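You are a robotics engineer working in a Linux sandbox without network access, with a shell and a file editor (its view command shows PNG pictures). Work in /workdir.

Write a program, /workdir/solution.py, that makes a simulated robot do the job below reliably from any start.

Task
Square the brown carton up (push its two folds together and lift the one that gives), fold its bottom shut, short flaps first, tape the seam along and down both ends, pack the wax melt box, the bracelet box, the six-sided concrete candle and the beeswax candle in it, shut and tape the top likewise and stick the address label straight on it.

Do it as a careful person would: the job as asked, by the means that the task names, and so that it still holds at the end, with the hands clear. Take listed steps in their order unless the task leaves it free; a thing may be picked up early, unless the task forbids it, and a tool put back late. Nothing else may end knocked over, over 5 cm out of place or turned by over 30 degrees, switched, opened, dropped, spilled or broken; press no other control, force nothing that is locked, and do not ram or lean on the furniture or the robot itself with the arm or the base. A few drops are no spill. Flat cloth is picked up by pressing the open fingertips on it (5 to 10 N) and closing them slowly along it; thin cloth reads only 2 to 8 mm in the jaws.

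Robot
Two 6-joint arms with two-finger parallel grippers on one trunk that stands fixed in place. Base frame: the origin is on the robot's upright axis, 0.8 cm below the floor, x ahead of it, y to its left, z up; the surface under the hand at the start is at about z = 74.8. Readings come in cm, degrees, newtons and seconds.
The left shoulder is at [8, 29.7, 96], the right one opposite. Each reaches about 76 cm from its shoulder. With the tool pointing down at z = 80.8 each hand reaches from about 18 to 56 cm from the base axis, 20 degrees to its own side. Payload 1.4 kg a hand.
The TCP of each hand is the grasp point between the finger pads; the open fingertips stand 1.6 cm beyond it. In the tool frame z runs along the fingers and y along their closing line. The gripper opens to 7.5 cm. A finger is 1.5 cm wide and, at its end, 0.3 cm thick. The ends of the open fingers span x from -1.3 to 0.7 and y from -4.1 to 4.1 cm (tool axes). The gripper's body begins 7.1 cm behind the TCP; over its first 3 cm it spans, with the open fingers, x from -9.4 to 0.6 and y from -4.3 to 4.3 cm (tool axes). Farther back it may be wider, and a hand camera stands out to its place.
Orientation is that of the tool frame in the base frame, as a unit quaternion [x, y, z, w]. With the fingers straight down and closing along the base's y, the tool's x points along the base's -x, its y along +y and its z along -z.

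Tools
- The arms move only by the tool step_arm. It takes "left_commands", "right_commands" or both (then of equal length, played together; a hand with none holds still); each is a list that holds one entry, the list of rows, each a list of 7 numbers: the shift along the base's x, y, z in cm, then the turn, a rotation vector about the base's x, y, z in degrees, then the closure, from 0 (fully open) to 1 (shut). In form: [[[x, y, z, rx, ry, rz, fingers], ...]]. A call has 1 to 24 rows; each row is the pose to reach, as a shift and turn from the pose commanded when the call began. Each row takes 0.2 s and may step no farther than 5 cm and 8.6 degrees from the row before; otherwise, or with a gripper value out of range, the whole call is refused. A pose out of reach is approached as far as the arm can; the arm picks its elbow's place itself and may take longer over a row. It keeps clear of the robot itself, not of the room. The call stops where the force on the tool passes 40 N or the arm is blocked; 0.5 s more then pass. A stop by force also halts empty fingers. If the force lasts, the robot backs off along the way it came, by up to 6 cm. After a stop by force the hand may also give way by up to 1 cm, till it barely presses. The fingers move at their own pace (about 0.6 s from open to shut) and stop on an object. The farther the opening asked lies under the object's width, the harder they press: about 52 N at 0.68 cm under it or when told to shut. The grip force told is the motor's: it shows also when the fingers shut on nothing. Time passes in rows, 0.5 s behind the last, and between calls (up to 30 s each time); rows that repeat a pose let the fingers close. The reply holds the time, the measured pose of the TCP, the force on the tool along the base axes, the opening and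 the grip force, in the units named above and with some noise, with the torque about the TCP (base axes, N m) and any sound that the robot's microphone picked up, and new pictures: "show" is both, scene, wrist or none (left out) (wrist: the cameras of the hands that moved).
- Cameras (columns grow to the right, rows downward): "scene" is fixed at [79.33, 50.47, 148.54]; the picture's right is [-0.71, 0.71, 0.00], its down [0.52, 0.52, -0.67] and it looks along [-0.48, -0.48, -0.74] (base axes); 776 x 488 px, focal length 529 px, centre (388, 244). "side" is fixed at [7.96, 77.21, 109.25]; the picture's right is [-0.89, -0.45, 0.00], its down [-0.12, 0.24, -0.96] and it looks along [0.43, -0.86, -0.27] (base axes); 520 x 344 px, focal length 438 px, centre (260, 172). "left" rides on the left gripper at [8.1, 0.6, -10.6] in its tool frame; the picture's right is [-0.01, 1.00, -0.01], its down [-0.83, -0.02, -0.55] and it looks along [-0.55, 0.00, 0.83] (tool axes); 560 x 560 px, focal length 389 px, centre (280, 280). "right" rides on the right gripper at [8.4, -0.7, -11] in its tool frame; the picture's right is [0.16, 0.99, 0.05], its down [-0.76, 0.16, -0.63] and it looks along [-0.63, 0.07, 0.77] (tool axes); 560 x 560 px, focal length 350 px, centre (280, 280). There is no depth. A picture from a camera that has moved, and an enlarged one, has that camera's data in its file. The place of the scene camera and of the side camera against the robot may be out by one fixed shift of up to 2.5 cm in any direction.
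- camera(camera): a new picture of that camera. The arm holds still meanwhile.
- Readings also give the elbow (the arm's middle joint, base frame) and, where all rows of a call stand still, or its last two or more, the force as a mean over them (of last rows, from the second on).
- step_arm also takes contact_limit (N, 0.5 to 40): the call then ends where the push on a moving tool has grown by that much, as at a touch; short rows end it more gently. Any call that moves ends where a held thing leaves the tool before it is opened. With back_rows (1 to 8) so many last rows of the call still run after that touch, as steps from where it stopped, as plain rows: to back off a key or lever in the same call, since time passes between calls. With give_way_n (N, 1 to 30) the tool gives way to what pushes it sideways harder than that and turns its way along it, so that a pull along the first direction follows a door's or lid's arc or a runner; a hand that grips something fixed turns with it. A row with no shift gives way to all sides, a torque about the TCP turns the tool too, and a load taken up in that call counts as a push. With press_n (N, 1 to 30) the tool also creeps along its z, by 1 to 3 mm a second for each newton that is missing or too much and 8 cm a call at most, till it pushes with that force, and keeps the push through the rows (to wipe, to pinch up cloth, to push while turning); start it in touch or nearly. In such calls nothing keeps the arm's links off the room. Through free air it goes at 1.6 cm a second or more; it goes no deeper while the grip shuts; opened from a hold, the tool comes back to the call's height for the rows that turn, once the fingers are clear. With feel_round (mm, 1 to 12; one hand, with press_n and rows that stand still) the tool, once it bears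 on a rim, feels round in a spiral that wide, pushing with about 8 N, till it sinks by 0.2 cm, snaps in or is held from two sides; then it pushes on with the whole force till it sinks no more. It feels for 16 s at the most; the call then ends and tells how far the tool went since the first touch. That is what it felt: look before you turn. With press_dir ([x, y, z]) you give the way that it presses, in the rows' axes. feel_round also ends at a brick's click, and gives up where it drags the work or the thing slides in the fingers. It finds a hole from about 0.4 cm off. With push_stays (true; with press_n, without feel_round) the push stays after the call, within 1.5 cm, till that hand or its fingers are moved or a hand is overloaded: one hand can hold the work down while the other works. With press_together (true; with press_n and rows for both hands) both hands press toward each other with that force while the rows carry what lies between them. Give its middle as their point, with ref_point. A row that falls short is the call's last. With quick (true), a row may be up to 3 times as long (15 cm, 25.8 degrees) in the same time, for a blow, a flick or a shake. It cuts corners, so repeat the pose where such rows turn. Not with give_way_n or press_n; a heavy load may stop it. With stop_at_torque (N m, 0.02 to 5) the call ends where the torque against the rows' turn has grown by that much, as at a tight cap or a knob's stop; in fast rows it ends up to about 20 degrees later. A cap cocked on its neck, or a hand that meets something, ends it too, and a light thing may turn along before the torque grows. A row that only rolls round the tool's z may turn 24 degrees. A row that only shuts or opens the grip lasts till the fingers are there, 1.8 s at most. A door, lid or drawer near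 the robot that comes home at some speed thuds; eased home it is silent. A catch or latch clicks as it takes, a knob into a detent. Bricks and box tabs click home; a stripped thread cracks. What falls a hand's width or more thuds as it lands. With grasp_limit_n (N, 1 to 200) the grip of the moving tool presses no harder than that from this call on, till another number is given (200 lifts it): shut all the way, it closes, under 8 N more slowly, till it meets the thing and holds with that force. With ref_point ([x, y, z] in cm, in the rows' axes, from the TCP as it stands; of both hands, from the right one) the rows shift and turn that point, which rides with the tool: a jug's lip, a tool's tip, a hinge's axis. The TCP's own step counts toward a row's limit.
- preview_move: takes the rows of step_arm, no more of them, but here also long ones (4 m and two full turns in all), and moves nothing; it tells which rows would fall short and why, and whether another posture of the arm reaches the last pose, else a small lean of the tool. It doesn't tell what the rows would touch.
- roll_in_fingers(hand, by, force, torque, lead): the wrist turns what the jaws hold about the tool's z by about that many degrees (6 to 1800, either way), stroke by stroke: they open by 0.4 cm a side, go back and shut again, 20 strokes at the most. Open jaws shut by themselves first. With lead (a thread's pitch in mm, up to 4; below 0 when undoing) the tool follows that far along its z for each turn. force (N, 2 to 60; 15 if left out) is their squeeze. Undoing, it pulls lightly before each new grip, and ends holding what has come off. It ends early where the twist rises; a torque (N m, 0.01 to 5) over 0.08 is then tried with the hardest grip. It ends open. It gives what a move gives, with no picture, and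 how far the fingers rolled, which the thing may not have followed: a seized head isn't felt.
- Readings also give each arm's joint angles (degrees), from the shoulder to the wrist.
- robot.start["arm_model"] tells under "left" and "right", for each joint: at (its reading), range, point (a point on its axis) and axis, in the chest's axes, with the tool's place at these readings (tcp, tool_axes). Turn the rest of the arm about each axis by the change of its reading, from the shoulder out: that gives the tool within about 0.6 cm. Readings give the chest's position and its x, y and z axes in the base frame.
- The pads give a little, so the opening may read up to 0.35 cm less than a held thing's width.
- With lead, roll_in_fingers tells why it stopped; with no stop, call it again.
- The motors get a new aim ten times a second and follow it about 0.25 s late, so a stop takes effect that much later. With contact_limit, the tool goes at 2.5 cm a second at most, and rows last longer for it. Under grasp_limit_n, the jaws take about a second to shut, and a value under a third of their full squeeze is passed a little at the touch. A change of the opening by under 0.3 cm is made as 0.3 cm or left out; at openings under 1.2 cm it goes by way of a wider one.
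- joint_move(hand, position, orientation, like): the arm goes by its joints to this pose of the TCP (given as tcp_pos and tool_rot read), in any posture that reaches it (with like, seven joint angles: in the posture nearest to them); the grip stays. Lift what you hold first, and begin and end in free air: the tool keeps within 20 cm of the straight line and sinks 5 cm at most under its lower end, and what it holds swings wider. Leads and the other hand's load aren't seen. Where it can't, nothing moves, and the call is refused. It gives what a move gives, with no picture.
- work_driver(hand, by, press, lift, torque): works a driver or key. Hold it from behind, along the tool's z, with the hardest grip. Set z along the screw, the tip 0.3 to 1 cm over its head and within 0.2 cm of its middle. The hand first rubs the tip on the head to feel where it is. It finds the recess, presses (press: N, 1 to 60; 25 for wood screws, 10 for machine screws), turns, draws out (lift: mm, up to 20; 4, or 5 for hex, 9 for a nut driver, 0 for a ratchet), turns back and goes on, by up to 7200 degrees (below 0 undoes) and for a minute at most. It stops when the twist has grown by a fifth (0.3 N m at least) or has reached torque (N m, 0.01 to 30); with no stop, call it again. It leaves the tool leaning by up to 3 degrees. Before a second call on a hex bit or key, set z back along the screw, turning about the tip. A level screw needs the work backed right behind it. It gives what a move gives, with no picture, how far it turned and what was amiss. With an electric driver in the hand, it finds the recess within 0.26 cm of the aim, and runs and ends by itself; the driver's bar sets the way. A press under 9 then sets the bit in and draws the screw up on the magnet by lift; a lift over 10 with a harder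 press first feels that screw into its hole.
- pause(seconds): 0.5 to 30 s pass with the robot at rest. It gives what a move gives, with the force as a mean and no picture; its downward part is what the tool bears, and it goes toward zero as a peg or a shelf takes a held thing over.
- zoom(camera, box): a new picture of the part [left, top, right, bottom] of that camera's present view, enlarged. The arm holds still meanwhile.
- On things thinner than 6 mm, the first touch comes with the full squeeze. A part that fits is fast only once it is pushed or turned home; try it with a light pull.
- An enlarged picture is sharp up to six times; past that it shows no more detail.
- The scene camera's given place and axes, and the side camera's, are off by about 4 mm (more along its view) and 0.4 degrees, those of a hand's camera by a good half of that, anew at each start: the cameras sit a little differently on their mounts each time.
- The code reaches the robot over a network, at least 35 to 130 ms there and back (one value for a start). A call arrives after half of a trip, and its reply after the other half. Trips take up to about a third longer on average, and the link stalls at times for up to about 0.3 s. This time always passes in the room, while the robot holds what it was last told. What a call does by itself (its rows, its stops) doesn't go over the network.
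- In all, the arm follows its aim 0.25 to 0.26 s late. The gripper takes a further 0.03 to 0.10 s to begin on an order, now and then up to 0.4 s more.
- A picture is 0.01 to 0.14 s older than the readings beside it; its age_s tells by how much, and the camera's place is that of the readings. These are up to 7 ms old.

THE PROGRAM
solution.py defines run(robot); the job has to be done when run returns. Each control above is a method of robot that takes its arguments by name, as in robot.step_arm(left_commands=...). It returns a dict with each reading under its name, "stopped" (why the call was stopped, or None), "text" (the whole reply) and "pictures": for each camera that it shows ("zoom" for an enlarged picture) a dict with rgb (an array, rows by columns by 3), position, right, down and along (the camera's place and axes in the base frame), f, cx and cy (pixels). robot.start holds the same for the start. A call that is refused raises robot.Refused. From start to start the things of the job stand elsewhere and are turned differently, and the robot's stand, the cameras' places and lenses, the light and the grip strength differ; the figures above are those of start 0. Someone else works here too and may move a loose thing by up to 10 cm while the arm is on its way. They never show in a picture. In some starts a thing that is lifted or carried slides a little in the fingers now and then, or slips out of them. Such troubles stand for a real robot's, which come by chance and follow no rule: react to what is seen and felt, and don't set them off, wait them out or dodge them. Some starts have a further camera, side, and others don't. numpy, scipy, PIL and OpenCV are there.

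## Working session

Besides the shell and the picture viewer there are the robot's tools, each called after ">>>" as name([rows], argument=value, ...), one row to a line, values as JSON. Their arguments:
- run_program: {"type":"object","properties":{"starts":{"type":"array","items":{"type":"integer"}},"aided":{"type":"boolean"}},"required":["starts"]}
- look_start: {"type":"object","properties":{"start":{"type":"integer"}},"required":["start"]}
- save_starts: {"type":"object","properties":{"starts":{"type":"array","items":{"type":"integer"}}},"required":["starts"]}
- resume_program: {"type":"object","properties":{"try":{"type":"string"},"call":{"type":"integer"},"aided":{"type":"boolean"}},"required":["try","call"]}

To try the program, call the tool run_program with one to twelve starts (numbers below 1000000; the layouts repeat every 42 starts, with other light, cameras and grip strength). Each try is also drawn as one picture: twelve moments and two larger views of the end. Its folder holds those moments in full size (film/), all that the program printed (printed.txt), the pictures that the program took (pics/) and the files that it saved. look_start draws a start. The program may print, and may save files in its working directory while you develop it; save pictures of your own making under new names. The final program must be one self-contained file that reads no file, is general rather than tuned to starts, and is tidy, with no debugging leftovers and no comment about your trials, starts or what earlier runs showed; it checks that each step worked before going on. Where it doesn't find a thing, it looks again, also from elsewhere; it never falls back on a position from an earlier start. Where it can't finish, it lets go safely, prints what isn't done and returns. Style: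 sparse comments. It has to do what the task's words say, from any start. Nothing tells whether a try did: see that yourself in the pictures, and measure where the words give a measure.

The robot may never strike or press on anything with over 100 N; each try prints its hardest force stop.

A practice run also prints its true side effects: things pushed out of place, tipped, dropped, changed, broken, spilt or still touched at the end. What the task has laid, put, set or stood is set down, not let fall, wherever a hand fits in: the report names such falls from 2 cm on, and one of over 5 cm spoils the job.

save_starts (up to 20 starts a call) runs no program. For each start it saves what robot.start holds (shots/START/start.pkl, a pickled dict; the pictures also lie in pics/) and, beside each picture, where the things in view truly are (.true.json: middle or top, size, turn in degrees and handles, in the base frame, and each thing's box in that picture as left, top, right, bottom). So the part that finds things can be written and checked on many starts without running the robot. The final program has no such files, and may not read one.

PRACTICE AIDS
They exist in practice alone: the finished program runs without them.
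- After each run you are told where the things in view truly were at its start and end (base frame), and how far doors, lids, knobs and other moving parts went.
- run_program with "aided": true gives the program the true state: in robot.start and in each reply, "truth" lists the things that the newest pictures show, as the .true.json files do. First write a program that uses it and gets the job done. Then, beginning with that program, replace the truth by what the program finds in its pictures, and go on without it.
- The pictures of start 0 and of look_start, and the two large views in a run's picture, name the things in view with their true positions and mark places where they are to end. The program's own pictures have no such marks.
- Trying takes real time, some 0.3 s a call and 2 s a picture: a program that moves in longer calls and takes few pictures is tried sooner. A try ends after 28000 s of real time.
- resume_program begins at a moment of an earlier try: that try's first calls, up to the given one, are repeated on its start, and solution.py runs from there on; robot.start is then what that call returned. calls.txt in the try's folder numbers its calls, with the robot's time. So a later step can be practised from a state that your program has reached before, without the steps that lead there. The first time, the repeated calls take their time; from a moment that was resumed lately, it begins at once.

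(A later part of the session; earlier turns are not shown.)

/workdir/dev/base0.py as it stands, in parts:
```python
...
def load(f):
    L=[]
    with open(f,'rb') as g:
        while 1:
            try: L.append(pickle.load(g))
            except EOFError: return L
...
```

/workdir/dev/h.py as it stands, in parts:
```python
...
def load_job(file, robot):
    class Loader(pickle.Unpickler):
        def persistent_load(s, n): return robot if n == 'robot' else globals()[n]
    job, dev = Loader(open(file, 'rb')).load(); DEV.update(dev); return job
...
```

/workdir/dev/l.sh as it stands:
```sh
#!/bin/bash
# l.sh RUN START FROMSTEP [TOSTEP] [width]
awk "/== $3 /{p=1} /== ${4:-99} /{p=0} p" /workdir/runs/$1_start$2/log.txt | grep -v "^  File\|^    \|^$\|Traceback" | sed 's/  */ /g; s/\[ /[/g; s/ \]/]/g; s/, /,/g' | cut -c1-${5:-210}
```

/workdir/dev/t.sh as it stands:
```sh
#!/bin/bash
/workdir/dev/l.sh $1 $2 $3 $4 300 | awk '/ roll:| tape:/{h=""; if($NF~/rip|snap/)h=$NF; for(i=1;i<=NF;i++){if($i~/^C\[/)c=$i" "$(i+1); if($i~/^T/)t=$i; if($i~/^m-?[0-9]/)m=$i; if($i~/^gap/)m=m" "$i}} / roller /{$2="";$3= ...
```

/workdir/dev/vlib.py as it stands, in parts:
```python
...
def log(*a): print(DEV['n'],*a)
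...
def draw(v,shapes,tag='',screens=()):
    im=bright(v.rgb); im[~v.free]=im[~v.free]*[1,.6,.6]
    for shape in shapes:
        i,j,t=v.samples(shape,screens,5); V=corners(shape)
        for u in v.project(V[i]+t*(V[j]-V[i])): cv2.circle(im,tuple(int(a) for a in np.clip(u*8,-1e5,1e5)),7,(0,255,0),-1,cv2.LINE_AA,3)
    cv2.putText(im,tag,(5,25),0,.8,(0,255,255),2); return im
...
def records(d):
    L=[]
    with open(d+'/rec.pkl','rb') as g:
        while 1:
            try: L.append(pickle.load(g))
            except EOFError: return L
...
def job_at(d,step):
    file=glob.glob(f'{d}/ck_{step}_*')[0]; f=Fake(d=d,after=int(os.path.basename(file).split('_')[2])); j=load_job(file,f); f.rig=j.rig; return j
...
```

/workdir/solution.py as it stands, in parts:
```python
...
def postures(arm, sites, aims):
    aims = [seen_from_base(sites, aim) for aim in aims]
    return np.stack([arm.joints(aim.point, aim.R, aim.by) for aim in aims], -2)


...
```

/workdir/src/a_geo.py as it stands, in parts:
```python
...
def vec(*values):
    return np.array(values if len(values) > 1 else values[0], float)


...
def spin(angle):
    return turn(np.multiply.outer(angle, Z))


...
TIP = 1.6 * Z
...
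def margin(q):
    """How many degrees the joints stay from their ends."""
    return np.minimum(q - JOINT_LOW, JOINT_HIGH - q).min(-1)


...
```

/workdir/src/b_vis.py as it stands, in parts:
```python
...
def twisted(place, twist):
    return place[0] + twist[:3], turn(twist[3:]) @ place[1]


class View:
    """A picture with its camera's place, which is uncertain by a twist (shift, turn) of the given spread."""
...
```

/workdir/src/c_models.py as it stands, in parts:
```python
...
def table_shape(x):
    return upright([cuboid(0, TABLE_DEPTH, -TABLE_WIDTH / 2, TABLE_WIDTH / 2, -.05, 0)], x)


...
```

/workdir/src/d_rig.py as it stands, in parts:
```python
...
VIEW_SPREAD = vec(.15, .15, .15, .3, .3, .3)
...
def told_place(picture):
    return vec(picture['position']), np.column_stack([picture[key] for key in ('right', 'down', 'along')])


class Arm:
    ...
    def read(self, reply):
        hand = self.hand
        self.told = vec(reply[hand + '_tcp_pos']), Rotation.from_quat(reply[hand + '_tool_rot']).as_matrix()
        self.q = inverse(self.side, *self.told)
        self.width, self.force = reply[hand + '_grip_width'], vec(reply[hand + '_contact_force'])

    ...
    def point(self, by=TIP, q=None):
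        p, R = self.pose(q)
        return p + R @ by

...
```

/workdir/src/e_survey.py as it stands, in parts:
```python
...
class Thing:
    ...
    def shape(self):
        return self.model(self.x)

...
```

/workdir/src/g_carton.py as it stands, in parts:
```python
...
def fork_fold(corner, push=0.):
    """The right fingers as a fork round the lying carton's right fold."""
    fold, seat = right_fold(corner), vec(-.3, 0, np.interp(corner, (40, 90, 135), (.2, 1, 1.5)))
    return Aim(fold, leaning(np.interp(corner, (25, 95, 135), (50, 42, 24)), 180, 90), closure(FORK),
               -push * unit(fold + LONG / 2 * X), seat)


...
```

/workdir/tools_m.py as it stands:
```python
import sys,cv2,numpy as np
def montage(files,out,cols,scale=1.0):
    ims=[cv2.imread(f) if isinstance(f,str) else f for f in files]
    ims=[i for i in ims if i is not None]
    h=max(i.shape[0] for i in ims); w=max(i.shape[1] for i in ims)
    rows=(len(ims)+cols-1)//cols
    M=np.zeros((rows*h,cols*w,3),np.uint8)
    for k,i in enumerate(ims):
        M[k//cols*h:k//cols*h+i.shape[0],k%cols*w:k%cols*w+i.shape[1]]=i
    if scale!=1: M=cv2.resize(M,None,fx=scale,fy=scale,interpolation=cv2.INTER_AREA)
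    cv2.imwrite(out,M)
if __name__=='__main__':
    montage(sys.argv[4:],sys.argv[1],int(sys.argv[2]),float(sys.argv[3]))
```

>>> run_program(starts=[2,4,6,9], aided=true)

```text
start 2: the program ran to its end; ended at 191 s after 103 calls; force stops 1, the hardest at 40 N; side effects: parcel carton right is still touched; parcel carton left is still touched; picture: runs/063_start2/film.png
truly, at the start (base frame, cm): brown carton middle [47.5, 6.8, 74.3], turned -91.0 degrees; wax melt box middle [50.8, 45.7, 75.5], turned -172.0 degrees; brown carton inside top [42.8, 7.0, 82.0], turned -91.0 degrees; bracelet box middle [61.2, 30.7, 75.7], turned -45.0 degrees; six-sided concrete candle middle [49.0, 27.1, 76.3], turned 179.0 degrees; beeswax candle middle [38.6, 22.5, 78.0], turned 14.0 degrees; address label middle [51.1, -45.8, 81.6], turned -73.0 degrees; brown carton back bottom flap middle [38.0, -7.9, 75.2], turned to 0.0 degrees (shut 90.0, open 0.0); brown carton right bottom flap middle [38.3, -10.9, 74.6], turned to -0.0 degrees (shut 90.0, open 0.0); brown carton front bottom flap middle [38.4, 7.1, 74.3], turned to 0.0 degrees (shut 90.0, open 0.0); brown carton left bottom flap middle [38.8, 10.1, 75.0], turned to 0.0 degrees (shut 90.0, open 0.0); brown carton back wall middle [47.1, -8.1, 75.2], turned to 178.0 degrees (shut 90.0, open 0.0); brown carton right wall middle [47.0, -11.2, 74.6], turned to 2.0 degrees (shut 90.0, open 0.0); brown carton left wall middle [47.6, 9.8, 75.0], turned to 2.0 degrees (shut 90.0, open 0.0); brown carton back top flap middle [56.3, -8.4, 75.2], turned to 0.0 degrees (shut 90.0, open 0.0); brown carton right top flap middle [55.8, -11.4, 74.6], turned to -0.0 degrees (shut 90.0, open 0.0)
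truly, at the end (base frame, cm): brown carton middle [47.8, 6.7, 74.3], turned -93.0 degrees; wax melt box middle [50.8, 45.7, 75.5], turned -172.0 degrees; brown carton inside top [43.1, 6.9, 82.0], turned -93.0 degrees; bracelet box middle [61.2, 30.7, 75.7], turned -45.0 degrees; six-sided concrete candle middle [40.2, 25.9, 76.3], turned 180.0 degrees; beeswax candle middle [40.2, 35.8, 78.0], turned 44.0 degrees; address label middle [51.1, -45.8, 81.6], turned -73.0 degrees; brown carton left wall middle [48.1, 14.4, 81.5], turned to 67.3 degrees (shut 90.0, open 0.0); brown carton right wall middle [47.2, -6.9, 81.4], turned to 67.3 degrees (shut 90.0, open 0.0); brown carton back wall middle [47.5, 0.9, 88.5], turned to 112.7 degrees (shut 90.0, open 0.0); brown carton left bottom flap middle [39.4, 14.9, 81.5], turned to 0.0 degrees (shut 90.0, open 0.0); brown carton left top flap middle [56.9, 14.0, 81.5], turned to 0.0 degrees (shut 90.0, open 0.0); brown carton right bottom flap middle [38.4, -6.5, 81.3], turned to 0.0 degrees (shut 90.0, open 0.0); brown carton right top flap middle [55.9, -7.3, 81.3], turned to -0.0 degrees (shut 90.0, open 0.0); brown carton back bottom flap middle [38.4, 1.3, 88.5], turned to 0.0 degrees (shut 90.0, open 0.0); brown carton back top flap middle [56.6, 0.5, 88.5], turned to 0.0 degrees (shut 90.0, open 0.0)
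truly, parts that move: brown carton back bottom flap turns from 90 (shut) to 0 (open) degrees: 0 at the start, 0 to 0 on the way, 0 at the end; brown carton right bottom flap turns from 90 (shut) to 0 (open) degrees: -0 at the start, -0 to -0 on the way, 0 at the end; brown carton front bottom flap turns from 90 (shut) to 0 (open) degrees: 0 at the start, 0 to 0.3 on the way, 0.3 at the end; brown carton left bottom flap turns from 90 (shut) to 0 (open) degrees: 0 at the start, 0 to 0 on the way, 0 at the end; brown carton back wall turns from 90 (shut) to 0 (open) degrees: 178 at the start, 108.1 to 178 on the way, 112.7 at the end; brown carton right wall turns from 90 (shut) to 0 (open) degrees: 2 at the start, 2 to 71.9 on the way, 67.3 at the end; brown carton left wall turns from 90 (shut) to 0 (open) degrees: 2 at the start, 2 to 71.9 on the way, 67.3 at the end; brown carton back top flap turns from 90 (shut) to 0 (open) degrees: 0 at the start, 0 to 0 on the way, 0 at the end
FAILED 2 square Failed('stopped in row 24 (right hand): the force on the tool passed its limit at 40 N (the readings are from after the stop); the commanded pose is now the measured one')
cpu 24 s, 347 MB

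start 4: the program ran to its end; ended at 104 s after 60 calls; force stops 0; side effects: none; picture: runs/063_start4/film.png
truly, at the start (base frame, cm): brown carton middle [32.8, -1.2, 73.5], turned -21.0 degrees; wax melt box middle [56.1, 17.3, 74.7], turned -142.0 degrees; brown carton inside top [31.2, -5.6, 81.2], turned -21.0 degrees; bracelet box middle [40.9, 39.7, 74.9], turned 81.0 degrees; six-sided concrete candle middle [35.9, 27.2, 75.6], turned 175.0 degrees; beeswax candle middle [43.7, 21.1, 77.4], turned -52.0 degrees; address label middle [58.9, -39.5, 80.9], turned -96.0 degrees; brown carton left bottom flap middle [26.9, -8.2, 74.2], turned to 0.0 degrees (shut 90.0, open 0.0); brown carton front bottom flap middle [29.6, -9.7, 73.5], turned to 0.0 degrees (shut 90.0, open 0.0); brown carton left wall middle [30.0, -0.1, 74.2], turned to 2.0 degrees (shut 90.0, open 0.0); brown carton left top flap middle [33.2, 8.1, 74.2], turned to 0.0 degrees (shut 90.0, open 0.0); brown carton back bottom flap middle [43.6, -15.0, 74.4], turned to 0.0 degrees (shut 90.0, open 0.0); brown carton front top flap middle [36.1, 7.4, 73.5], turned to 0.0 degrees (shut 90.0, open 0.0); brown carton back wall middle [46.8, -6.5, 74.4], turned to 178.0 degrees (shut 90.0, open 0.0); brown carton right bottom flap middle [46.5, -15.7, 73.8], turned to -0.0 degrees (shut 90.0, open 0.0); red tape gun middle [39.9, -28.6, 76.2], turned -52.0 degrees
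truly, at the end (base frame, cm): brown carton middle [32.8, -1.2, 73.5], turned -21.0 degrees; wax melt box middle [64.9, 17.8, 74.7], turned -142.0 degrees; brown carton inside top [31.2, -5.6, 81.2], turned -21.0 degrees; bracelet box middle [40.9, 39.7, 74.9], turned 81.0 degrees; six-sided concrete candle middle [35.9, 27.2, 75.6], turned 175.0 degrees; beeswax candle middle [34.0, 49.6, 77.4], turned -7.0 degrees; address label middle [58.9, -39.5, 80.9], turned -96.0 degrees; brown carton back top flap middle [50.1, 2.0, 74.4], turned to 0.0 degrees (shut 90.0, open 0.0); brown carton right top flap middle [52.8, 0.6, 73.8], turned to -0.0 degrees (shut 90.0, open 0.0); brown carton front top flap middle [36.1, 7.4, 73.5], turned to 0.0 degrees (shut 90.0, open 0.0); brown carton left top flap middle [33.2, 8.1, 74.2], turned to 0.0 degrees (shut 90.0, open 0.0); brown carton back wall middle [46.8, -6.5, 74.4], turned to 178.0 degrees (shut 90.0, open 0.0); brown carton left wall middle [30.0, -0.1, 74.2], turned to 2.0 degrees (shut 90.0, open 0.0); red tape gun middle [39.9, -28.6, 76.2], turned -52.0 degrees; brown carton back bottom flap middle [43.6, -15.0, 74.4], turned to 0.0 degrees (shut 90.0, open 0.0); brown carton right bottom flap middle [46.5, -15.7, 73.8], turned to -0.0 degrees (shut 90.0, open 0.0)
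truly, parts that move: brown carton left bottom flap turns from 90 (shut) to 0 (open) degrees: 0 at the start, 0 to 0 on the way, 0 at the end; brown carton front bottom flap turns from 90 (shut) to 0 (open) degrees: 0 at the start, 0 to 0 on the way, 0 at the end; brown carton left wall turns from 90 (shut) to 0 (open) degrees: 2 at the start, 2 to 2 on the way, 2 at the end; brown carton left top flap turns from 90 (shut) to 0 (open) degrees: 0 at the start, 0 to 0 on the way, 0 at the end; brown carton back bottom flap turns from 90 (shut) to 0 (open) degrees: 0 at the start, 0 to 0 on the way, 0 at the end; brown carton front top flap turns from 90 (shut) to 0 (open) degrees: 0 at the start, 0 to 0 on the way, 0 at the end; brown carton back wall turns from 90 (shut) to 0 (open) degrees: 178 at the start, 178 to 178 on the way, 178 at the end; brown carton right bottom flap turns from 90 (shut) to 0 (open) degrees: -0 at the start, -0 to -0 on the way, -0 at the end
FAILED 1 make_room Failed('the wax melt box is out of reach')
cpu 19 s, 347 MB

start 6: the program ran to its end; ended at 458 s after 214 calls; force stops 0; side effects: parcel tape gun is still touched; picture: runs/063_start6/film.png
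truly, at the start (base frame, cm): brown carton middle [53.4, 17.7, 74.9], turned -100.0 degrees; wax melt box middle [59.7, 49.2, 76.1], turned -142.0 degrees; brown carton inside top [48.7, 18.5, 82.5], turned -100.0 degrees; bracelet box middle [45.2, 54.6, 76.3], turned -43.0 degrees; six-sided concrete candle middle [54.9, 34.6, 76.7], turned -73.0 degrees; beeswax candle middle [36.1, 41.5, 78.2], turned -71.0 degrees; address label middle [63.5, -34.0, 82.2], turned -105.0 degrees; brown carton back bottom flap middle [41.9, 4.5, 75.8], turned to 0.0 degrees (shut 90.0, open 0.0); brown carton back wall middle [50.9, 3.0, 75.8], turned to 178.0 degrees (shut 90.0, open 0.0); brown carton front bottom flap middle [44.4, 19.3, 74.9], turned to 0.0 degrees (shut 90.0, open 0.0); brown carton left bottom flap middle [45.3, 22.2, 75.5], turned to 0.0 degrees (shut 90.0, open 0.0); red tape gun middle [55.9, -17.5, 77.6], turned 45.0 degrees; brown carton back top flap middle [59.9, 1.4, 75.8], turned to 0.0 degrees (shut 90.0, open 0.0); brown carton left wall middle [53.9, 20.7, 75.5], turned to 2.0 degrees (shut 90.0, open 0.0)
truly, at the end (base frame, cm): brown carton middle [43.8, 1.1, 87.6], turned -156.0 degrees; wax melt box middle [59.7, 49.2, 76.1], turned -142.0 degrees; brown carton inside top [47.0, -6.0, 92.2], turned -156.0 degrees; bracelet box middle [45.2, 54.6, 76.3], turned -43.0 degrees; six-sided concrete candle middle [48.1, 39.4, 76.7], turned -75.0 degrees; beeswax candle middle [36.1, 41.5, 78.2], turned -71.0 degrees; address label middle [63.5, -34.0, 82.2], turned -105.0 degrees; red tape gun middle [34.8, -13.6, 105.1], turned 33.0 degrees; brown carton front bottom flap middle [45.4, -2.5, 92.8], turned to 90.7 degrees (shut 90.0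, open 0.0); brown carton left bottom flap middle [53.1, -3.2, 91.9], turned to 97.3 degrees (shut 90.0, open 0.0); brown carton right bottom flap middle [40.6, -8.9, 92.1], turned to 95.4 degrees (shut 90.0, open 0.0); brown carton back bottom flap middle [48.9, -11.0, 95.8], turned to 38.1 degrees (shut 90.0, open 0.0); brown carton right wall middle [37.1, -10.4, 87.5], turned to 88.9 degrees (shut 90.0, open 0.0); brown carton left wall middle [56.6, -1.6, 87.5], turned to 88.9 degrees (shut 90.0, open 0.0); brown carton front top flap middle [43.7, 1.2, 78.5], turned to -0.7 degrees (shut 90.0, open 0.0); brown carton back wall middle [49.8, -13.1, 87.4], turned to 91.1 degrees (shut 90.0, open 0.0)
truly, parts that move: brown carton back bottom flap turns from 90 (shut) to 0 (open) degrees: 0 at the start, -13.3 to 90.6 on the way, 38.1 at the end; brown carton back wall turns from 90 (shut) to 0 (open) degrees: 178 at the start, 45 to 178 on the way, 91.1 at the end; brown carton front bottom flap turns from 90 (shut) to 0 (open) degrees: 0 at the start, 0 to 91.4 on the way, 90.7 at the end; brown carton left bottom flap turns from 90 (shut) to 0 (open) degrees: 0 at the start, 0 to 149.5 on the way, 97.3 at the end; brown carton back top flap turns from 90 (shut) to 0 (open) degrees: 0 at the start, 0 to 17.7 on the way, 17.7 at the end; brown carton left wall turns from 90 (shut) to 0 (open) degrees: 2 at the start, 2 to 135 on the way, 88.9 at the end; brown carton left top flap turns from 90 (shut) to 0 (open) degrees: 0 at the start, 0 to 1.7 on the way, 1.2 at the end; brown carton front top flap turns from 90 (shut) to 0 (open) degrees: 0 at the start, -11.4 to 4 on the way, -0.7 at the end
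FAILED 6 tape Failed('stopped in row 7 (right hand): the arm was blocked; the commanded pose is now the measured one')
cpu 33 s, 347 MB

start 9: the program ran to its end; ended at 362 s after 171 calls; force stops 1, the hardest at 44 N; side effects: parcel carton is still touched; parcel carton back is still touched; parcel carton back bottom is still touched; picture: runs/063_start9/film.png
truly, at the start (base frame, cm): brown carton middle [43.0, 7.0, 74.9], turned -70.0 degrees; wax melt box middle [62.6, 1.8, 76.1], turned -70.0 degrees; brown carton inside top [38.5, 5.4, 82.6], turned -70.0 degrees; bracelet box middle [53.8, 33.3, 76.3], turned 1.0 degrees; six-sided concrete candle middle [37.2, 28.0, 76.9], turned -33.0 degrees; beeswax candle middle [49.3, 48.1, 78.5], turned -72.0 degrees; address label middle [59.9, -46.1, 82.2], turned -49.0 degrees; brown carton back bottom flap middle [39.5, -10.2, 75.8], turned to 0.0 degrees (shut 90.0, open 0.0); brown carton front bottom flap middle [34.4, 3.9, 74.9], turned to 0.0 degrees (shut 90.0, open 0.0); brown carton left bottom flap middle [33.7, 6.8, 75.5], turned to 0.0 degrees (shut 90.0, open 0.0); brown carton right bottom flap middle [40.9, -12.9, 75.1], turned to -0.0 degrees (shut 90.0, open 0.0); brown carton back wall middle [48.1, -7.1, 75.8], turned to 178.0 degrees (shut 90.0, open 0.0); brown carton left wall middle [41.9, 9.8, 75.5], turned to 2.0 degrees (shut 90.0, open 0.0); red tape gun middle [50.5, -25.9, 77.6], turned 37.0 degrees; brown carton back top flap middle [56.7, -4.0, 75.8], turned to 0.0 degrees (shut 90.0, open 0.0); brown carton front top flap middle [51.6, 10.1, 74.9], turned to 0.0 degrees (shut 90.0, open 0.0)
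truly, at the end (base frame, cm): brown carton middle [44.9, 2.2, 92.1], turned -146.0 degrees; wax melt box middle [58.0, 30.5, 76.1], turned -74.0 degrees; brown carton inside top [49.9, -5.2, 93.4], turned -146.0 degrees; bracelet box middle [40.0, 41.8, 76.3], turned -60.0 degrees; six-sided concrete candle middle [37.2, 28.0, 76.9], turned -33.0 degrees; beeswax candle middle [49.3, 48.1, 78.5], turned -72.0 degrees; address label middle [59.9, -46.1, 82.2], turned -49.0 degrees; brown carton front bottom flap middle [47.0, -0.9, 100.4], turned to 1.5 degrees (shut 90.0, open 0.0); brown carton back wall middle [52.2, -9.9, 86.0], turned to 92.6 degrees (shut 90.0, open 0.0); brown carton back bottom flap middle [53.5, -11.8, 94.7], turned to 20.7 degrees (shut 90.0, open 0.0); brown carton right bottom flap middle [44.0, -9.3, 93.2], turned to 94.6 degrees (shut 90.0, open 0.0); brown carton left bottom flap middle [55.3, -1.5, 93.5], turned to 91.3 degrees (shut 90.0, open 0.0); brown carton right wall middle [39.7, -9.8, 89.0], turned to 87.4 degrees (shut 90.0, open 0.0); brown carton back top flap middle [49.9, -6.3, 77.9], turned to 10.3 degrees (shut 90.0, open 0.0); brown carton front top flap middle [42.9, 5.2, 83.7], turned to 1.0 degrees (shut 90.0, open 0.0); brown carton left wall middle [57.4, 2.1, 89.0], turned to 87.4 degrees (shut 90.0, open 0.0)
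truly, parts that move: brown carton back bottom flap turns from 90 (shut) to 0 (open) degrees: 0 at the start, -13.8 to 20.7 on the way, 20.7 at the end; brown carton front bottom flap turns from 90 (shut) to 0 (open) degrees: 0 at the start, 0 to 1.5 on the way, 1.5 at the end; brown carton left bottom flap turns from 90 (shut) to 0 (open) degrees: 0 at the start, 0 to 151.5 on the way, 91.3 at the end; brown carton right bottom flap turns from 90 (shut) to 0 (open) degrees: -0 at the start, -0 to 157.1 on the way, 94.6 at the end; brown carton back wall turns from 90 (shut) to 0 (open) degrees: 178 at the start, 45 to 178 on the way, 92.6 at the end; brown carton left wall turns from 90 (shut) to 0 (open) degrees: 2 at the start, 2 to 135 on the way, 87.4 at the end; brown carton back top flap turns from 90 (shut) to 0 (open) degrees: 0 at the start, 0 to 10.3 on the way, 10.3 at the end; brown carton front top flap turns from 90 (shut) to 0 (open) degrees: 0 at the start, 0 to 1.2 on the way, 1 at the end
FAILED 5 fold_long_flaps Failed('stopped in row 21 (left hand): the force on the tool passed its limit at 44 N (the readings are from after the stop); the commanded pose is now the measured one')
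cpu 32 s, 347 MB
```

```bash
cd /workdir; for s in 2 4 6 9; do echo "# $s"; grep "== " runs/063_start$s/log.txt | tr '\n' ' '; echo; done; dev/l.sh 063 4 5 6 200
```

```text
# 2
0 0s == 0 survey 42 78s == 1 make_room 81 144s == 2 square 
# 4
0 0s == 0 survey 42 75s == 1 make_room 
# 6
0 0s == 0 survey 41 78s == 1 make_room 72 130s == 2 square 117 235s == 3 stand 129 265s == 4 fold_short_flaps 146 304s == 5 fold_long_flaps 175 377s == 6 tape 
# 9
0 0s == 0 survey 41 81s == 1 make_room 79 145s == 2 square 124 250s == 3 stand 136 281s == 4 fold_short_flaps 153 320s == 5 fold_long_flaps 
```

```bash
cd /workdir && dev/l.sh 063 2 2 9 190 | tail -12; echo; dev/l.sh 063 4 1 9 170 | tail -8; echo; dev/l.sh 063 9 5 9 190 | tail -12; echo; dev/l.sh 063 6 5 6 190 | tail -17; dev/t.sh 063 6 6 7
```

```text
91 164s arc:1371 L[47.5 17.2 73.9] F[5 8 4] w0.00 m43 R[46.7 -16.5 81.9] F[0 -11 1] w1.03 m34 C[47.9,6.8,74.3] y-92 t0 w33/147 B0,0,0,0 T0,-0,-,- 
91 164s shrink 1.4225685159424089
92 167s arc:1371 L[47.5 17.4 73.9] F[4 5 3] w0.00 m44 R[46.9 -9. 87.8] F[-7 -5 1] w1.08 m29 C[47.8,6.7,74.4] y-92 t1 w72/108 B0,0,0,0 T0,-0,-,- 
94 174s arc:1371 L[47.6 17.8 73.9] F[-5 -1 1] w0.00 m43 R[46.5 -17.7 81.1] F[-1 0 3] w1.08 m30 C[47.7,6.8,74.3] y-93 t0 w28/152 B0,0,0,- T0,-0,-0,- 
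95 176s break_open:1393 L[47.5 21.1 78.3] F[1 0 -4] w0.00 m33 R[46.6 -20.9 85.5] F[0 0 -3] w1.08 m23 C[47.7,6.8,74.3] y-93 t0 w28/152 B0,0,0,- T0,-0,-,0 
96 178s look:786 L[42. 13.8 95.5] F[-3 0 -3] w0.00 m14 C[47.7,6.8,74.3] y-93 t0 w28/152 B0,0,0,0 T-,-0,-,0 
98 180s look:786 R[41.1 -10.8 93.8] F[0 0 -2] w1.08 m8 C[47.7,6.8,74.3] y-93 t0 w28/152 B0,0,0,0 T-,-0,-,0 
100 180s tube 0.56 [47.64 6.75 73.83 -92.91 28.18] ERR[-0.1 -0.1 -0.3] 0 C[47.7,6.8,74.3] y-93 t0 w28/152 B0,0,0,0 T-,-0,-,0
101 184s bend_over:1399 L[47.8 19.4 77.4] F[-6 0 1] w0.00 m18 C[47.7,6.8,74.3] y-93 t0 w28/152 B0,0,0,0 T0,-,-0,- 
102 186s bend_over:1400 R[45.8 -19.2 82.9] F[-3 0 3] w3.48 m13 C[47.7,6.8,74.3] y-93 t0 w28/152 B0,0,0,0 T0,-0,-,- 
103 191s bend_over:1403 !!STOP stopped in row 24 (right hand): the force on the tool passed its limit at 40 N (the readings are from after the stop); the commanded pose is now the measured o
<run_path>.Failed: stopped in row 24 (right hand): the force on the tool passed its limit at 40 N (the readings are from after the stop); the commanded pose is now the measured one

56 98s shift wax melt box [56. 38. 73.49 270.] flaw 0.0 price 0.0 [18. 9. 24. 15.] 10.0 0.0
57 102s pick:1081 L[55.9 17.2 80.1] F[-13 3 0] w7.20 m11 C[32.8,-1.2,73.5] y-21 t0 w2/178 B-,-0,-,- T0,-0,0,0 
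58 102s see wax melt box 0.13 [55.99 17.77 73.49 219.28 0. 0. 0.99] ERR[-8.9 -0. 0.1] 1 k0.97
59 104s look:786 L[51.9 13.5 85.1] F[12 -3 0] w7.20 m12 C[32.8,-1.2,73.5] y-21 t0 w2/178 B-,-0,-,0 T0,-0,0,0 
60 104s see wax melt box 0.7 [64.67 17.57 73.49 216.99 0. 0. 0.99] ERR[-0.2 -0.2 0.1] -1 k0.97
60 104s shift wax melt box [52. 46. 73.49 270.] flaw 7.5 price 0.0 [44. 44. 29. 29.] 55.0 -10.0
60 104s coax 4.834262208755007 90.0 -0.25 50.0 0.0 -60.0 -228.95254841403803
<run_path>.Failed: the wax melt box is out of reach

158 336s carry:1532 R[51.4 -8. 96.3] F[6 3 3] w0.28 m30 C[42.7,4.9,87.7] y-149 t90 w89/91 B91,95,0,0 T1,-,-,0 
159 337s carry:1534 R[51.4 -7.9 96.3] F[1 1 0] w0.28 m54 C[42.7,4.9,87.7] y-149 t90 w89/91 B91,95,0,0 T1,-,-,0 
160 338s release:1067 R[51.4 -7.9 96.3] F[-1 0 0] w3.98 m54 C[42.6,4.9,87.6] y-149 t90 w89/91 B91,95,0,0 T1,-,-,0 
161 339s carry:1536 R[49.3 -9.1 102.2] F[0 0 -4] w3.98 m43 C[42.6,4.9,87.6] y-149 t90 w89/91 B91,95,0,0 T-,-0,-,0 
162 342s look:786 L[36.9 6.4 107.4] F[-5 1 -3] w0.00 m22 C[42.6,4.9,87.6] y-149 t90 w89/91 B91,95,0,0 T-,-0,-,0 
164 344s look:786 R[37.6 -7.5 105.7] F[1 0 -3] w3.98 m14 C[42.6,4.9,87.6] y-149 t90 w89/91 B91,95,0,0 T-,-0,1,- 
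166 344s watch 0.54 [46.3 -1.8 74.6 31.5 88.7 0.5 94.9 -0.5 91.6 0.] ERR[-0.1 -0.1 -0.2] 0 C[42.6,4.9,87.6] y-149 t90 w89/91 B91,95,0,0 T-,-0,1,-
168 352s crease_left_flap:1545 R[50.7 -12.1 91.4] F[-7 1 2] w0.00 m4 C[42.6,4.9,87.6] y-149 t90 w89/91 B91,95,0,0 T-,-0,-,0 
169 354s crease_left_flap:1546 R[49.1 -9.5 91.2] F[8 -3 -2] w0.00 m11 C[42.6,5.2,87.6] y-148 t90 w89/91 B91,95,0,0 T-,-0,-,0 
170 357s crease_left_flap:1547 L[39. 6.8 98.5] F[2 -1 1] w0.00 m27 C[42.6,5.2,87.6] y-148 t90 w89/91 B91,95,0,0 T-,-0,-,0 
171 362s crease_left_flap:1548 !!STOP stopped in row 21 (left hand): the force on the tool passed its limit at 44 N (the readings are from after the stop); the commanded pose is now the meas
<run_path>.Failed: stopped in row 21 (left hand): the force on the tool passed its limit at 44 N (the readings are from after the stop); the commanded pose is now the measured one

154 323s carry:1536 R[49.4 -9.4 101.9] F[0 1 -4] w3.98 m44 C[42.7,4.4,87.6] y-148 t90 w88/92 B90,95,0,-0 T-,-0,-,0 
155 326s look:786 L[38.3 7.4 104.3] F[-4 1 -1] w0.00 m22 C[42.7,4.4,87.6] y-148 t90 w88/92 B90,95,0,-0 T-,-0,-,0 
157 328s look:786 R[36.6 -5.8 104.6] F[-2 -2 0] w3.98 m16 C[42.7,4.4,87.6] y-148 t90 w88/92 B90,95,0,-0 T-,-0,1,- 
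159 328s watch 0.57 [46.8 -2. 74.3 31.8 88.1 0.8 95.5 -2.4 90.2 0.] ERR[0.2 0.2 -0.5] -0 C[42.7,4.4,87.6] y-148 t90 w88/92 B90,95,0,-0 T-,-0,1,-
160 334s crease_left_flap:1545 R[51.4 -12.4 90.9] F[0 0 2] w0.00 m9 C[42.7,4.4,87.6] y-148 t90 w88/92 B90,95,0,-0 T-,-0,-,0 
161 336s crease_left_flap:1546 R[49.6 -9.7 90.7] F[6 -2 -1] w0.00 m10 C[42.7,4.4,87.6] y-148 t90 w88/92 B90,95,0,-0 T-,-0,-,0 
162 340s crease_left_flap:1547 L[39.4 6.6 98.2] F[5 -1 1] w0.00 m32 C[42.7,4.4,87.6] y-148 t90 w88/92 B90,95,0,-0 T-,-0,-,0 
164 348s crease_left_flap:1548 L[42.7 -0.3 91.2] F[-14 16 20] w0.00 m42 R[52.7 -11.8 89.8] F[7 -14 1] w0.00 m8 C[44.5,0.7,87.5] y-141 t91 w88/92 B90,95,2,1 T-,-,-11,17 
165 352s crease_left_flap:1550 L[39.4 2.8 90.8] F[-4 4 0] w6.80 m9 R[51.3 -12.3 90.8] F[-7 3 0] w0.00 m9 C[44.4,1.6,87.6] y-146 t90 w87/93 B90,95,1,1 T-,-,-0,5 
166 354s fold_long_flaps:1567 R[49.1 -13.9 98.3] F[8 -1 1] w0.00 m13 C[44.2,1.9,87.6] y-147 t90 w87/93 B90,95,1,1 T-,-0,-0,- 
167 358s fold_long_flaps:1568 R[46.6 -8.3 97.2] F[9 -7 5] w0.00 m29 C[41.9,4.6,87.6] y-148 t90 w91/89 B90,95,1,22 T-,-0,4,- 
168 362s fold_long_flaps:1571 R[44.5 -6.9 92.9] F[-5 2 10] w0.00 m43 C[42.5,3.7,87.6] y-148 t91 w89/91 B92,95,1,90 T-,-,-1,13 
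169 365s fold_long_flaps:1577 L[44.5 -1.7 98.8] F[-9 10 -1] w0.00 m10 C[43.5,2.2,88.5] y-148 t95 w89/91 B92,95,28,90 T-,-0,-,16 
170 370s fold_long_flaps:1578 L[46.7 -4.9 92.1] F[-1 1 16] w0.00 m27 gap1.6 C[44.3,2.5,87.6] y-152 t91 w89/91 B97,95,91,91 T-,-0,0,- 
171 373s fold_long_flaps:1579 R[47.1 -10.9 102.6] F[-10 1 -5] w0.00 m20 C[44.3,2.5,87.6] y-152 t91 w89/91 B98,95,91,90 T-,-,-0,18 
172 374s look:786 R[41.6 -12.2 103.8] F[-2 0 -3] w0.00 m8 C[44.3,2.5,87.6] y-152 t91 w89/91 B98,95,91,90 T-,-,-0,18 
174 374s watch 0.56 [48. -4.3 74.3 27.5 88.6 89.5 92.2 88.7 109.5 0.] ERR[0.3 0.1 -0.5] -1 C[44.3,2.5,87.6] y-152 t91 w89/91 B98,95,91,90 T-,-,-0,18
185 399s inhand tape gun 0.29 [0. -0.1 -0.2 0. 1.3 -0.5] ERR[-0.2 0.6 0.2] -29
186   [15. -0.8 3.2] 36 true [14.9 -0.6 2.3] 36 1 89 f [0 1 0] [0. 0.5 0.] m25 C[44.3,2.5,87.6] y-152 T-,-,-0,- 
187   [14.5 0.6 -0.9] 44 true [14.2 0.3 -1.8] 45 -5 91 f [1 0 -1] [0. 0.1 0.] m29 C[44.3,2.5,87.6] y-152 T-,-,-0,- 
188   [14.1 0.1 -2.2] 51 true [13.7 0. -3.] 52 -5 91 f [1 1 -2] [0. 0. 0.] m28 C[44.3,2.5,87.6] y-152 T-,-,-0,- 
190   [12.3 0.3 -2.8] 56 true [12.1 2.3 -3.2] 55 -5 92 f [-6 1 -2] [-0. -0.1 0.] m25 C[45.8,0.7,87.6] y-152 T-,-,-1,- 
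191   [12.1 0.1 -1.3] 56 true [12. 2.3 -1.8] 55 -5 92 f [-6 0 -1] [-0.2 -0.2 0.] m25 C[45.8,0.7,87.6] y-152 T-,-,-1,- 
192   [11.5 0.2 0.6] 52 true [11.2 2.4 0.1] 51 0 93 f [-5 1 -2] [-0.2 -0.3 0.] m27 gap3.0 C[45.8,0.7,87.6] y-152 T-,-,-1,- 
193   [10.9 0.2 1.1] 50 true [10.8 2.6 0.5] 48 3 94 f [-5 0 -1] [-0.2 -0.4 0.] m27 gap2.3 C[45.8,0.7,87.6] y-152 T-,-,-1,- 
194   [8.5 0.8 1.1] 48 true [8.4 2.9 0.8] 47 8 95 f [-3 -1 -4] [-0.2 -0.9 0.] m26 gap0.5 C[45.8,0.7,87.6] y-152 T-,-,-1,- 
195   [7.5 0.3 1.1] 47 true [7.8 3. 1.] 45 9 97 f [-6 -3 -5] [-0.2 -1.1 0.1] m27 gap0.7 C[45.7,0.5,87.6] y-152 T-,-,-1,- 
196   [6.6 -0.6 1.3] 45 true [8. 3. 1.5] 41 9 98 f [-10 -4 -2] [-0.2 -0.7 0.3] m27 gap1.1 C[45.4,0.1,87.6] y-152 T-,-,-1,- 
198   [0.7 0.6 0.9] 45 true [3. 1.5 0.9] 42 14 97 f [-5 -3 -5] [-0.2 -1.1 0.] m27 gap2.0 C[43.4,1.9,87.6] y-156 T-,-,2,- 
199   [-3. 0. 0.9] 41 true [-0.6 1.2 0.9] 38 14 96 f [-4 -2 -6] [-0.2 -1.1 -0.] m25 gap2.6 C[43.5,1.7,87.6] y-156 T-,-,1,- 
200   [-6.5 -0.3 0.7] 34 true [-4. 0.4 0.8] 31 11 95 f [-2 0 -7] [-0.2 -0.9 -0.2] m21 C[43.5,1.7,87.6] y-156 T-,-,1,- 
201   [-9.6 -0.4 0.6] 28 true [-7.3 0.5 0.8] 25 11 94 f [-5 -2 -6] [-0.2 -0.7 -0.2] m17 C[43.5,1.6,87.6] y-156 T-,-,1,- 
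203   [-10.5 -0.6 0.8] 25 true [-8.2 0.9 0.7] 23 9 92 f [-4 -1 -3] [-0.2 -0.4 -0.2] m13 C[43.8,0.9,87.6] y-156 T-,-,-5,- 
204   [-11.8 -0.4 1.1] 24 true [-9.6 1.2 0.8] 21 9 91 f [-7 -3 1] [-0.2 -0.1 -0.2] m10 C[43.9,0.8,87.6] y-156 T-,-,-5,- 
205   [-11.5 -0.1 1.1] 22 true [-9.4 1.3 0.7] 20 9 92 f [3 2 -4] [-0.2 -0. -0.2] m8 C[43.9,0.8,87.6] y-156 T-,-,-5,- 
206   [-10.1 -0.8 1.6] 18 true [-8.2 1. 0.9] 18 8 89 f [10 5 -6] [1.3 0.4 -0.2] m6 C[43.9,0.8,87.6] y-156 T-,-,-5,- 
207   [-7.9 -0.2 1.5] 14 true [-6.1 1.9 0.7] 14 9 87 f [7 3 -6] [3.1 0.6 -0.2] m7 C[43.9,0.8,87.6] y-156 T-,-,-5,- 
208   [-7.3 0.3 1.1] 10 true [-5.4 2.7 0.8] 369 11 87 f [3 2 -8] [3.6 0.4 -0.2] m3 C[43.9,0.8,87.6] y-156 T-,-,-5,- 
209   [-4.9 0.2 1.3] 23 true [-3.2 2.7 0.8] 22 11 88 f [0 0 -6] [1.2 0.2 -0.2] m18 gap2.7 C[43.9,0.7,87.6] y-156 T-,-,-6,- 
210   [-3.8 0.7 1.1] 32 true [-2.2 2.6 0.7] 31 12 90 f [2 0 -8] [1.2 -0.2 -0.2] m23 gap0.4 C[43.9,0.9,87.6] y-156 T-,-,-5,- 
211   [-4.8 2.3 0.9] 41 true [-2.9 2.3 1.] 39 12 93 f [7 1 -15] [1.2 -1.5 -0.2] m27 gap0.5 C[43.7,1.2,87.6] y-156 T-,-,-2,- 
212   [-8.6 -0.2 0.4] 37 true [-6. 0.8 0.8] 33 8 93 f [-6 -2 -7] [1.2 -1.1 -0.2] m15 C[44.1,0.3,87.5] y-156 T-,-,-8,- 
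214 458s put:1116 !!STOP stopped in row 7 (right hand): the arm was blocked; the commanded pose is now the measured one R[29.4 -14.3 105.6] F[-3 2 1] w2.38 m16 C[43.8,1.0,87.6] y-156 t91 w89/91 B98,95,91,38 T-,-,-1,- 
<run_path>.Failed: stopped in row 7 (right hand): the arm was blocked; the commanded pose is now the measured one
```

```bash
cd /workdir && ls runs/063_start9/film runs/063_start9/film/../pics | head -30; python3 - <<'E'
import cv2
a=cv2.imread('/workdir/runs/063_start9/film.png'); print(a.shape)
b=cv2.imread('/workdir/runs/063_start2/film.png')
import numpy as np
h=a.shape[0]
cv2.imwrite('/workdir/view/a.png',np.vstack([a[int(h*.55):],b[int(h*.55):]]))
E
```

```text
runs/063_start9/film:
00_0s.png
01_18s.png
02_43s.png
03_64s.png
04_96s.png
05_117s.png
06_150s.png
07_180s.png
08_220s.png
09_266s.png
10_316s.png
11_362s.png

runs/063_start9/film/../pics:
000_left.json
000_left.png
000_right.json
000_right.png
000_scene.json
000_scene.png
000_side.json
000_side.png
004_left.json
004_left.png
006_left.json
006_left.png
009_left.json
009_left.png
013_left.json
(1000, 1280, 3)
```

View /workdir/view/a.png

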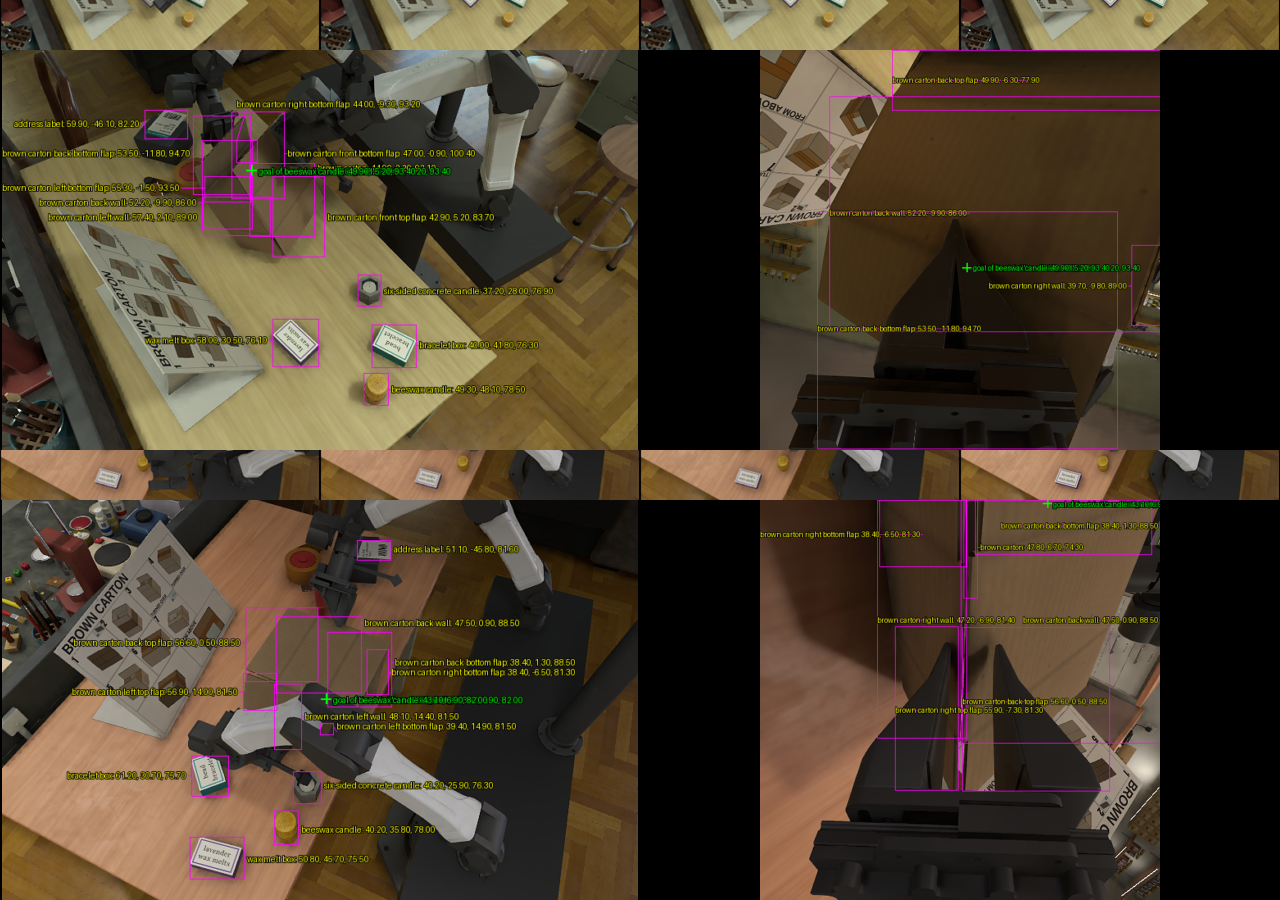

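```bash
cd /workdir && cat > /tmp/t6.py <<'E'
exec(open('/workdir/dev/vlib.py').read())
d='/workdir/runs/063_start2'; R=records(d); j=job_at(d,2)
site=vec(47.64,6.75,73.83,-92.91); S=spin(site[3])
n,tool,k,x=R[-1]; 
for a in j.rig.arms: a.read(x); print(a.hand,(a.point()-site[:3])@S,a.force,a.width,a.q.round())
print(x['text'][:600])
for c in (28,42,57,71,86,100): a=fork_fold(c,4); print(c,a.point+a.R@(TIP-a.by), margin(postures(j.right,site,[a])))
print(vec(k['right_commands'][0])[::3].round(1))
for r in ('060_start2','061_start2','062_start2','063_start6','063_start9'):
    print(r); os.system(f"grep 'bend_over' /workdir/runs/{r}/log.txt | sed -n 3p | sed 's/  */ /g' | cut -c1-200")
E
python3 /tmp/t6.py
```

```text
104 198s bend_over:1371 !!STOP stopped in row 24 (right hand): the held thing left the tool; the commanded pose is now the measured one L[47.6 17.4 74.1] F[0 2 0] w0.00 m27 R[46.6 -6.9 88.3] F[ 2 -1 2
120 213s bend_over:1381 L[48.1 22.5 75.7] F[-8 -3 1] w0.00 m27 R[47.7 7.3 85.9] F[-6 -4 5] w2.19 m-7 C[48.3, 8.6, 75.1] y-92 t4 w131/49 B0,-0,-,0 T2,-0,-,0 
107 207s bend_over:1403 L[44.5 23.6 76. ] F[3 1 0] w0.00 m33 R[45.5 8.3 86.1] F[-10 -7 2] w2.16 m8 C[46.3, 8.5, 75.5] y-87 t3 w135/45 B0,0,0,0 T2,-0,-,- 
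114 221s bend_over:1403 L[44.4 25.6 76.4] F[-7 -2 0] w0.00 m20 R[43.4 10.2 86.5] F[-8 -8 2] w2.16 m24 C[44.2, 10.9, 75.7] y-94 t4 w135/45 B0,-0,-,0 T2,-0,-,0 
left [-10.75  -0.44   0.33] [ 6.3  1.7 -1.9] 0.0 [ 2. 61. 73. 46. 50. -4.]
right [15.41 -0.42 13.95] [-0.8 -1.6  1.8] 2.16 [10. 42. 81. 45. 45. 20.]
time_s: 190.9
left_tcp_pos: [47.95, 18.22, 75.41]
left_tool_rot: [0.046, 0.939, -0.34, 0.003]
left_contact_force: [6.3, 1.7, -1.9]
left_torque: [-0.1, -0.04, -0.04]
left_grip_width: 0.0
left_grip_force: 31.2
left_joint angles: [1.9, 61.4, 0.0, 73.0, 46.0, 50.3, -3.9]
left_elbow: [31.2, 29.2, 108.6]
right_tcp_pos: [46.44, -9.72, 89.3]
right_tool_rot: [0.038, 0.917, 0.397, -0.002]
right_contact_force: [-0.8, -1.6, 1.8]
right_torque: [0.08, -0.01, 0.0]
right_grip_width: 2.16
right_grip_force: 0.2
right_joint angles: [10.0, 41.5, 0.0, 80.8, 45.0, 44.5, 20.1]
right_elbow: [25.19, -26.59, 115.81]
le
28 [22.68 -0.3   6.49] [35.6]
42 [20.63 -0.3   9.47] [37.46]
57 [17.85 -0.3  12.15] [39.74]
71 [14.75 -0.3  13.89] [39.61]
86 [11.09 -0.3  14.83] [39.3]
100 [ 7.58 -0.3  14.75] [37.32]
[[ 0.   0.5 -0.4 -0.  -0.  -0.   0.7]
 [ 0.1  2.  -1.7 -0.  -0.  -0.   0.7]
 [ 0.2  3.3 -2.5  0.6  0.1  0.1  0.7]
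 [ 0.2  4.3 -1.2  0.5  0.2  0.2  0.7]
 [ 0.2  5.6  0.6 -0.7  0.1  0.2  0.7]
 [ 0.3  7.2  2.1 -1.8  0.1  0.2  0.7]
 [ 0.4  8.9  3.4 -2.9  0.1  0.2  0.7]
 [ 0.5 10.8  4.4 -4.1  0.1  0.2  0.7]]
060_start2
061_start2
062_start2
063_start6
063_start9
```

```bash
cd /workdir && cat > /tmp/t6.py <<'E'
exec(open('/workdir/dev/vlib.py').read())
ims=[]
for s in (3,4,6,7,9,12,15,16,19):
    st=pickle.load(open(f'/workdir/runs/057_start{s}/start.pkl','rb')); j=load_job(f'/tmp/job_{s}.pkl',None)
    p=st['pictures']['scene']; v=View(p,twisted(told_place(p),j.rig.scene_error),VIEW_SPREAD,[])
    im=draw(v,[j.fixed[1:],table_shape(j.table)],f'{s} {j.table.round()}'); ims.append(cv2.resize(im,None,fx=.68,fy=.68))
montage(ims,'/workdir/view/a.png',3,1)
E
python3 /tmp/t6.py
```

```text
(no output)
```

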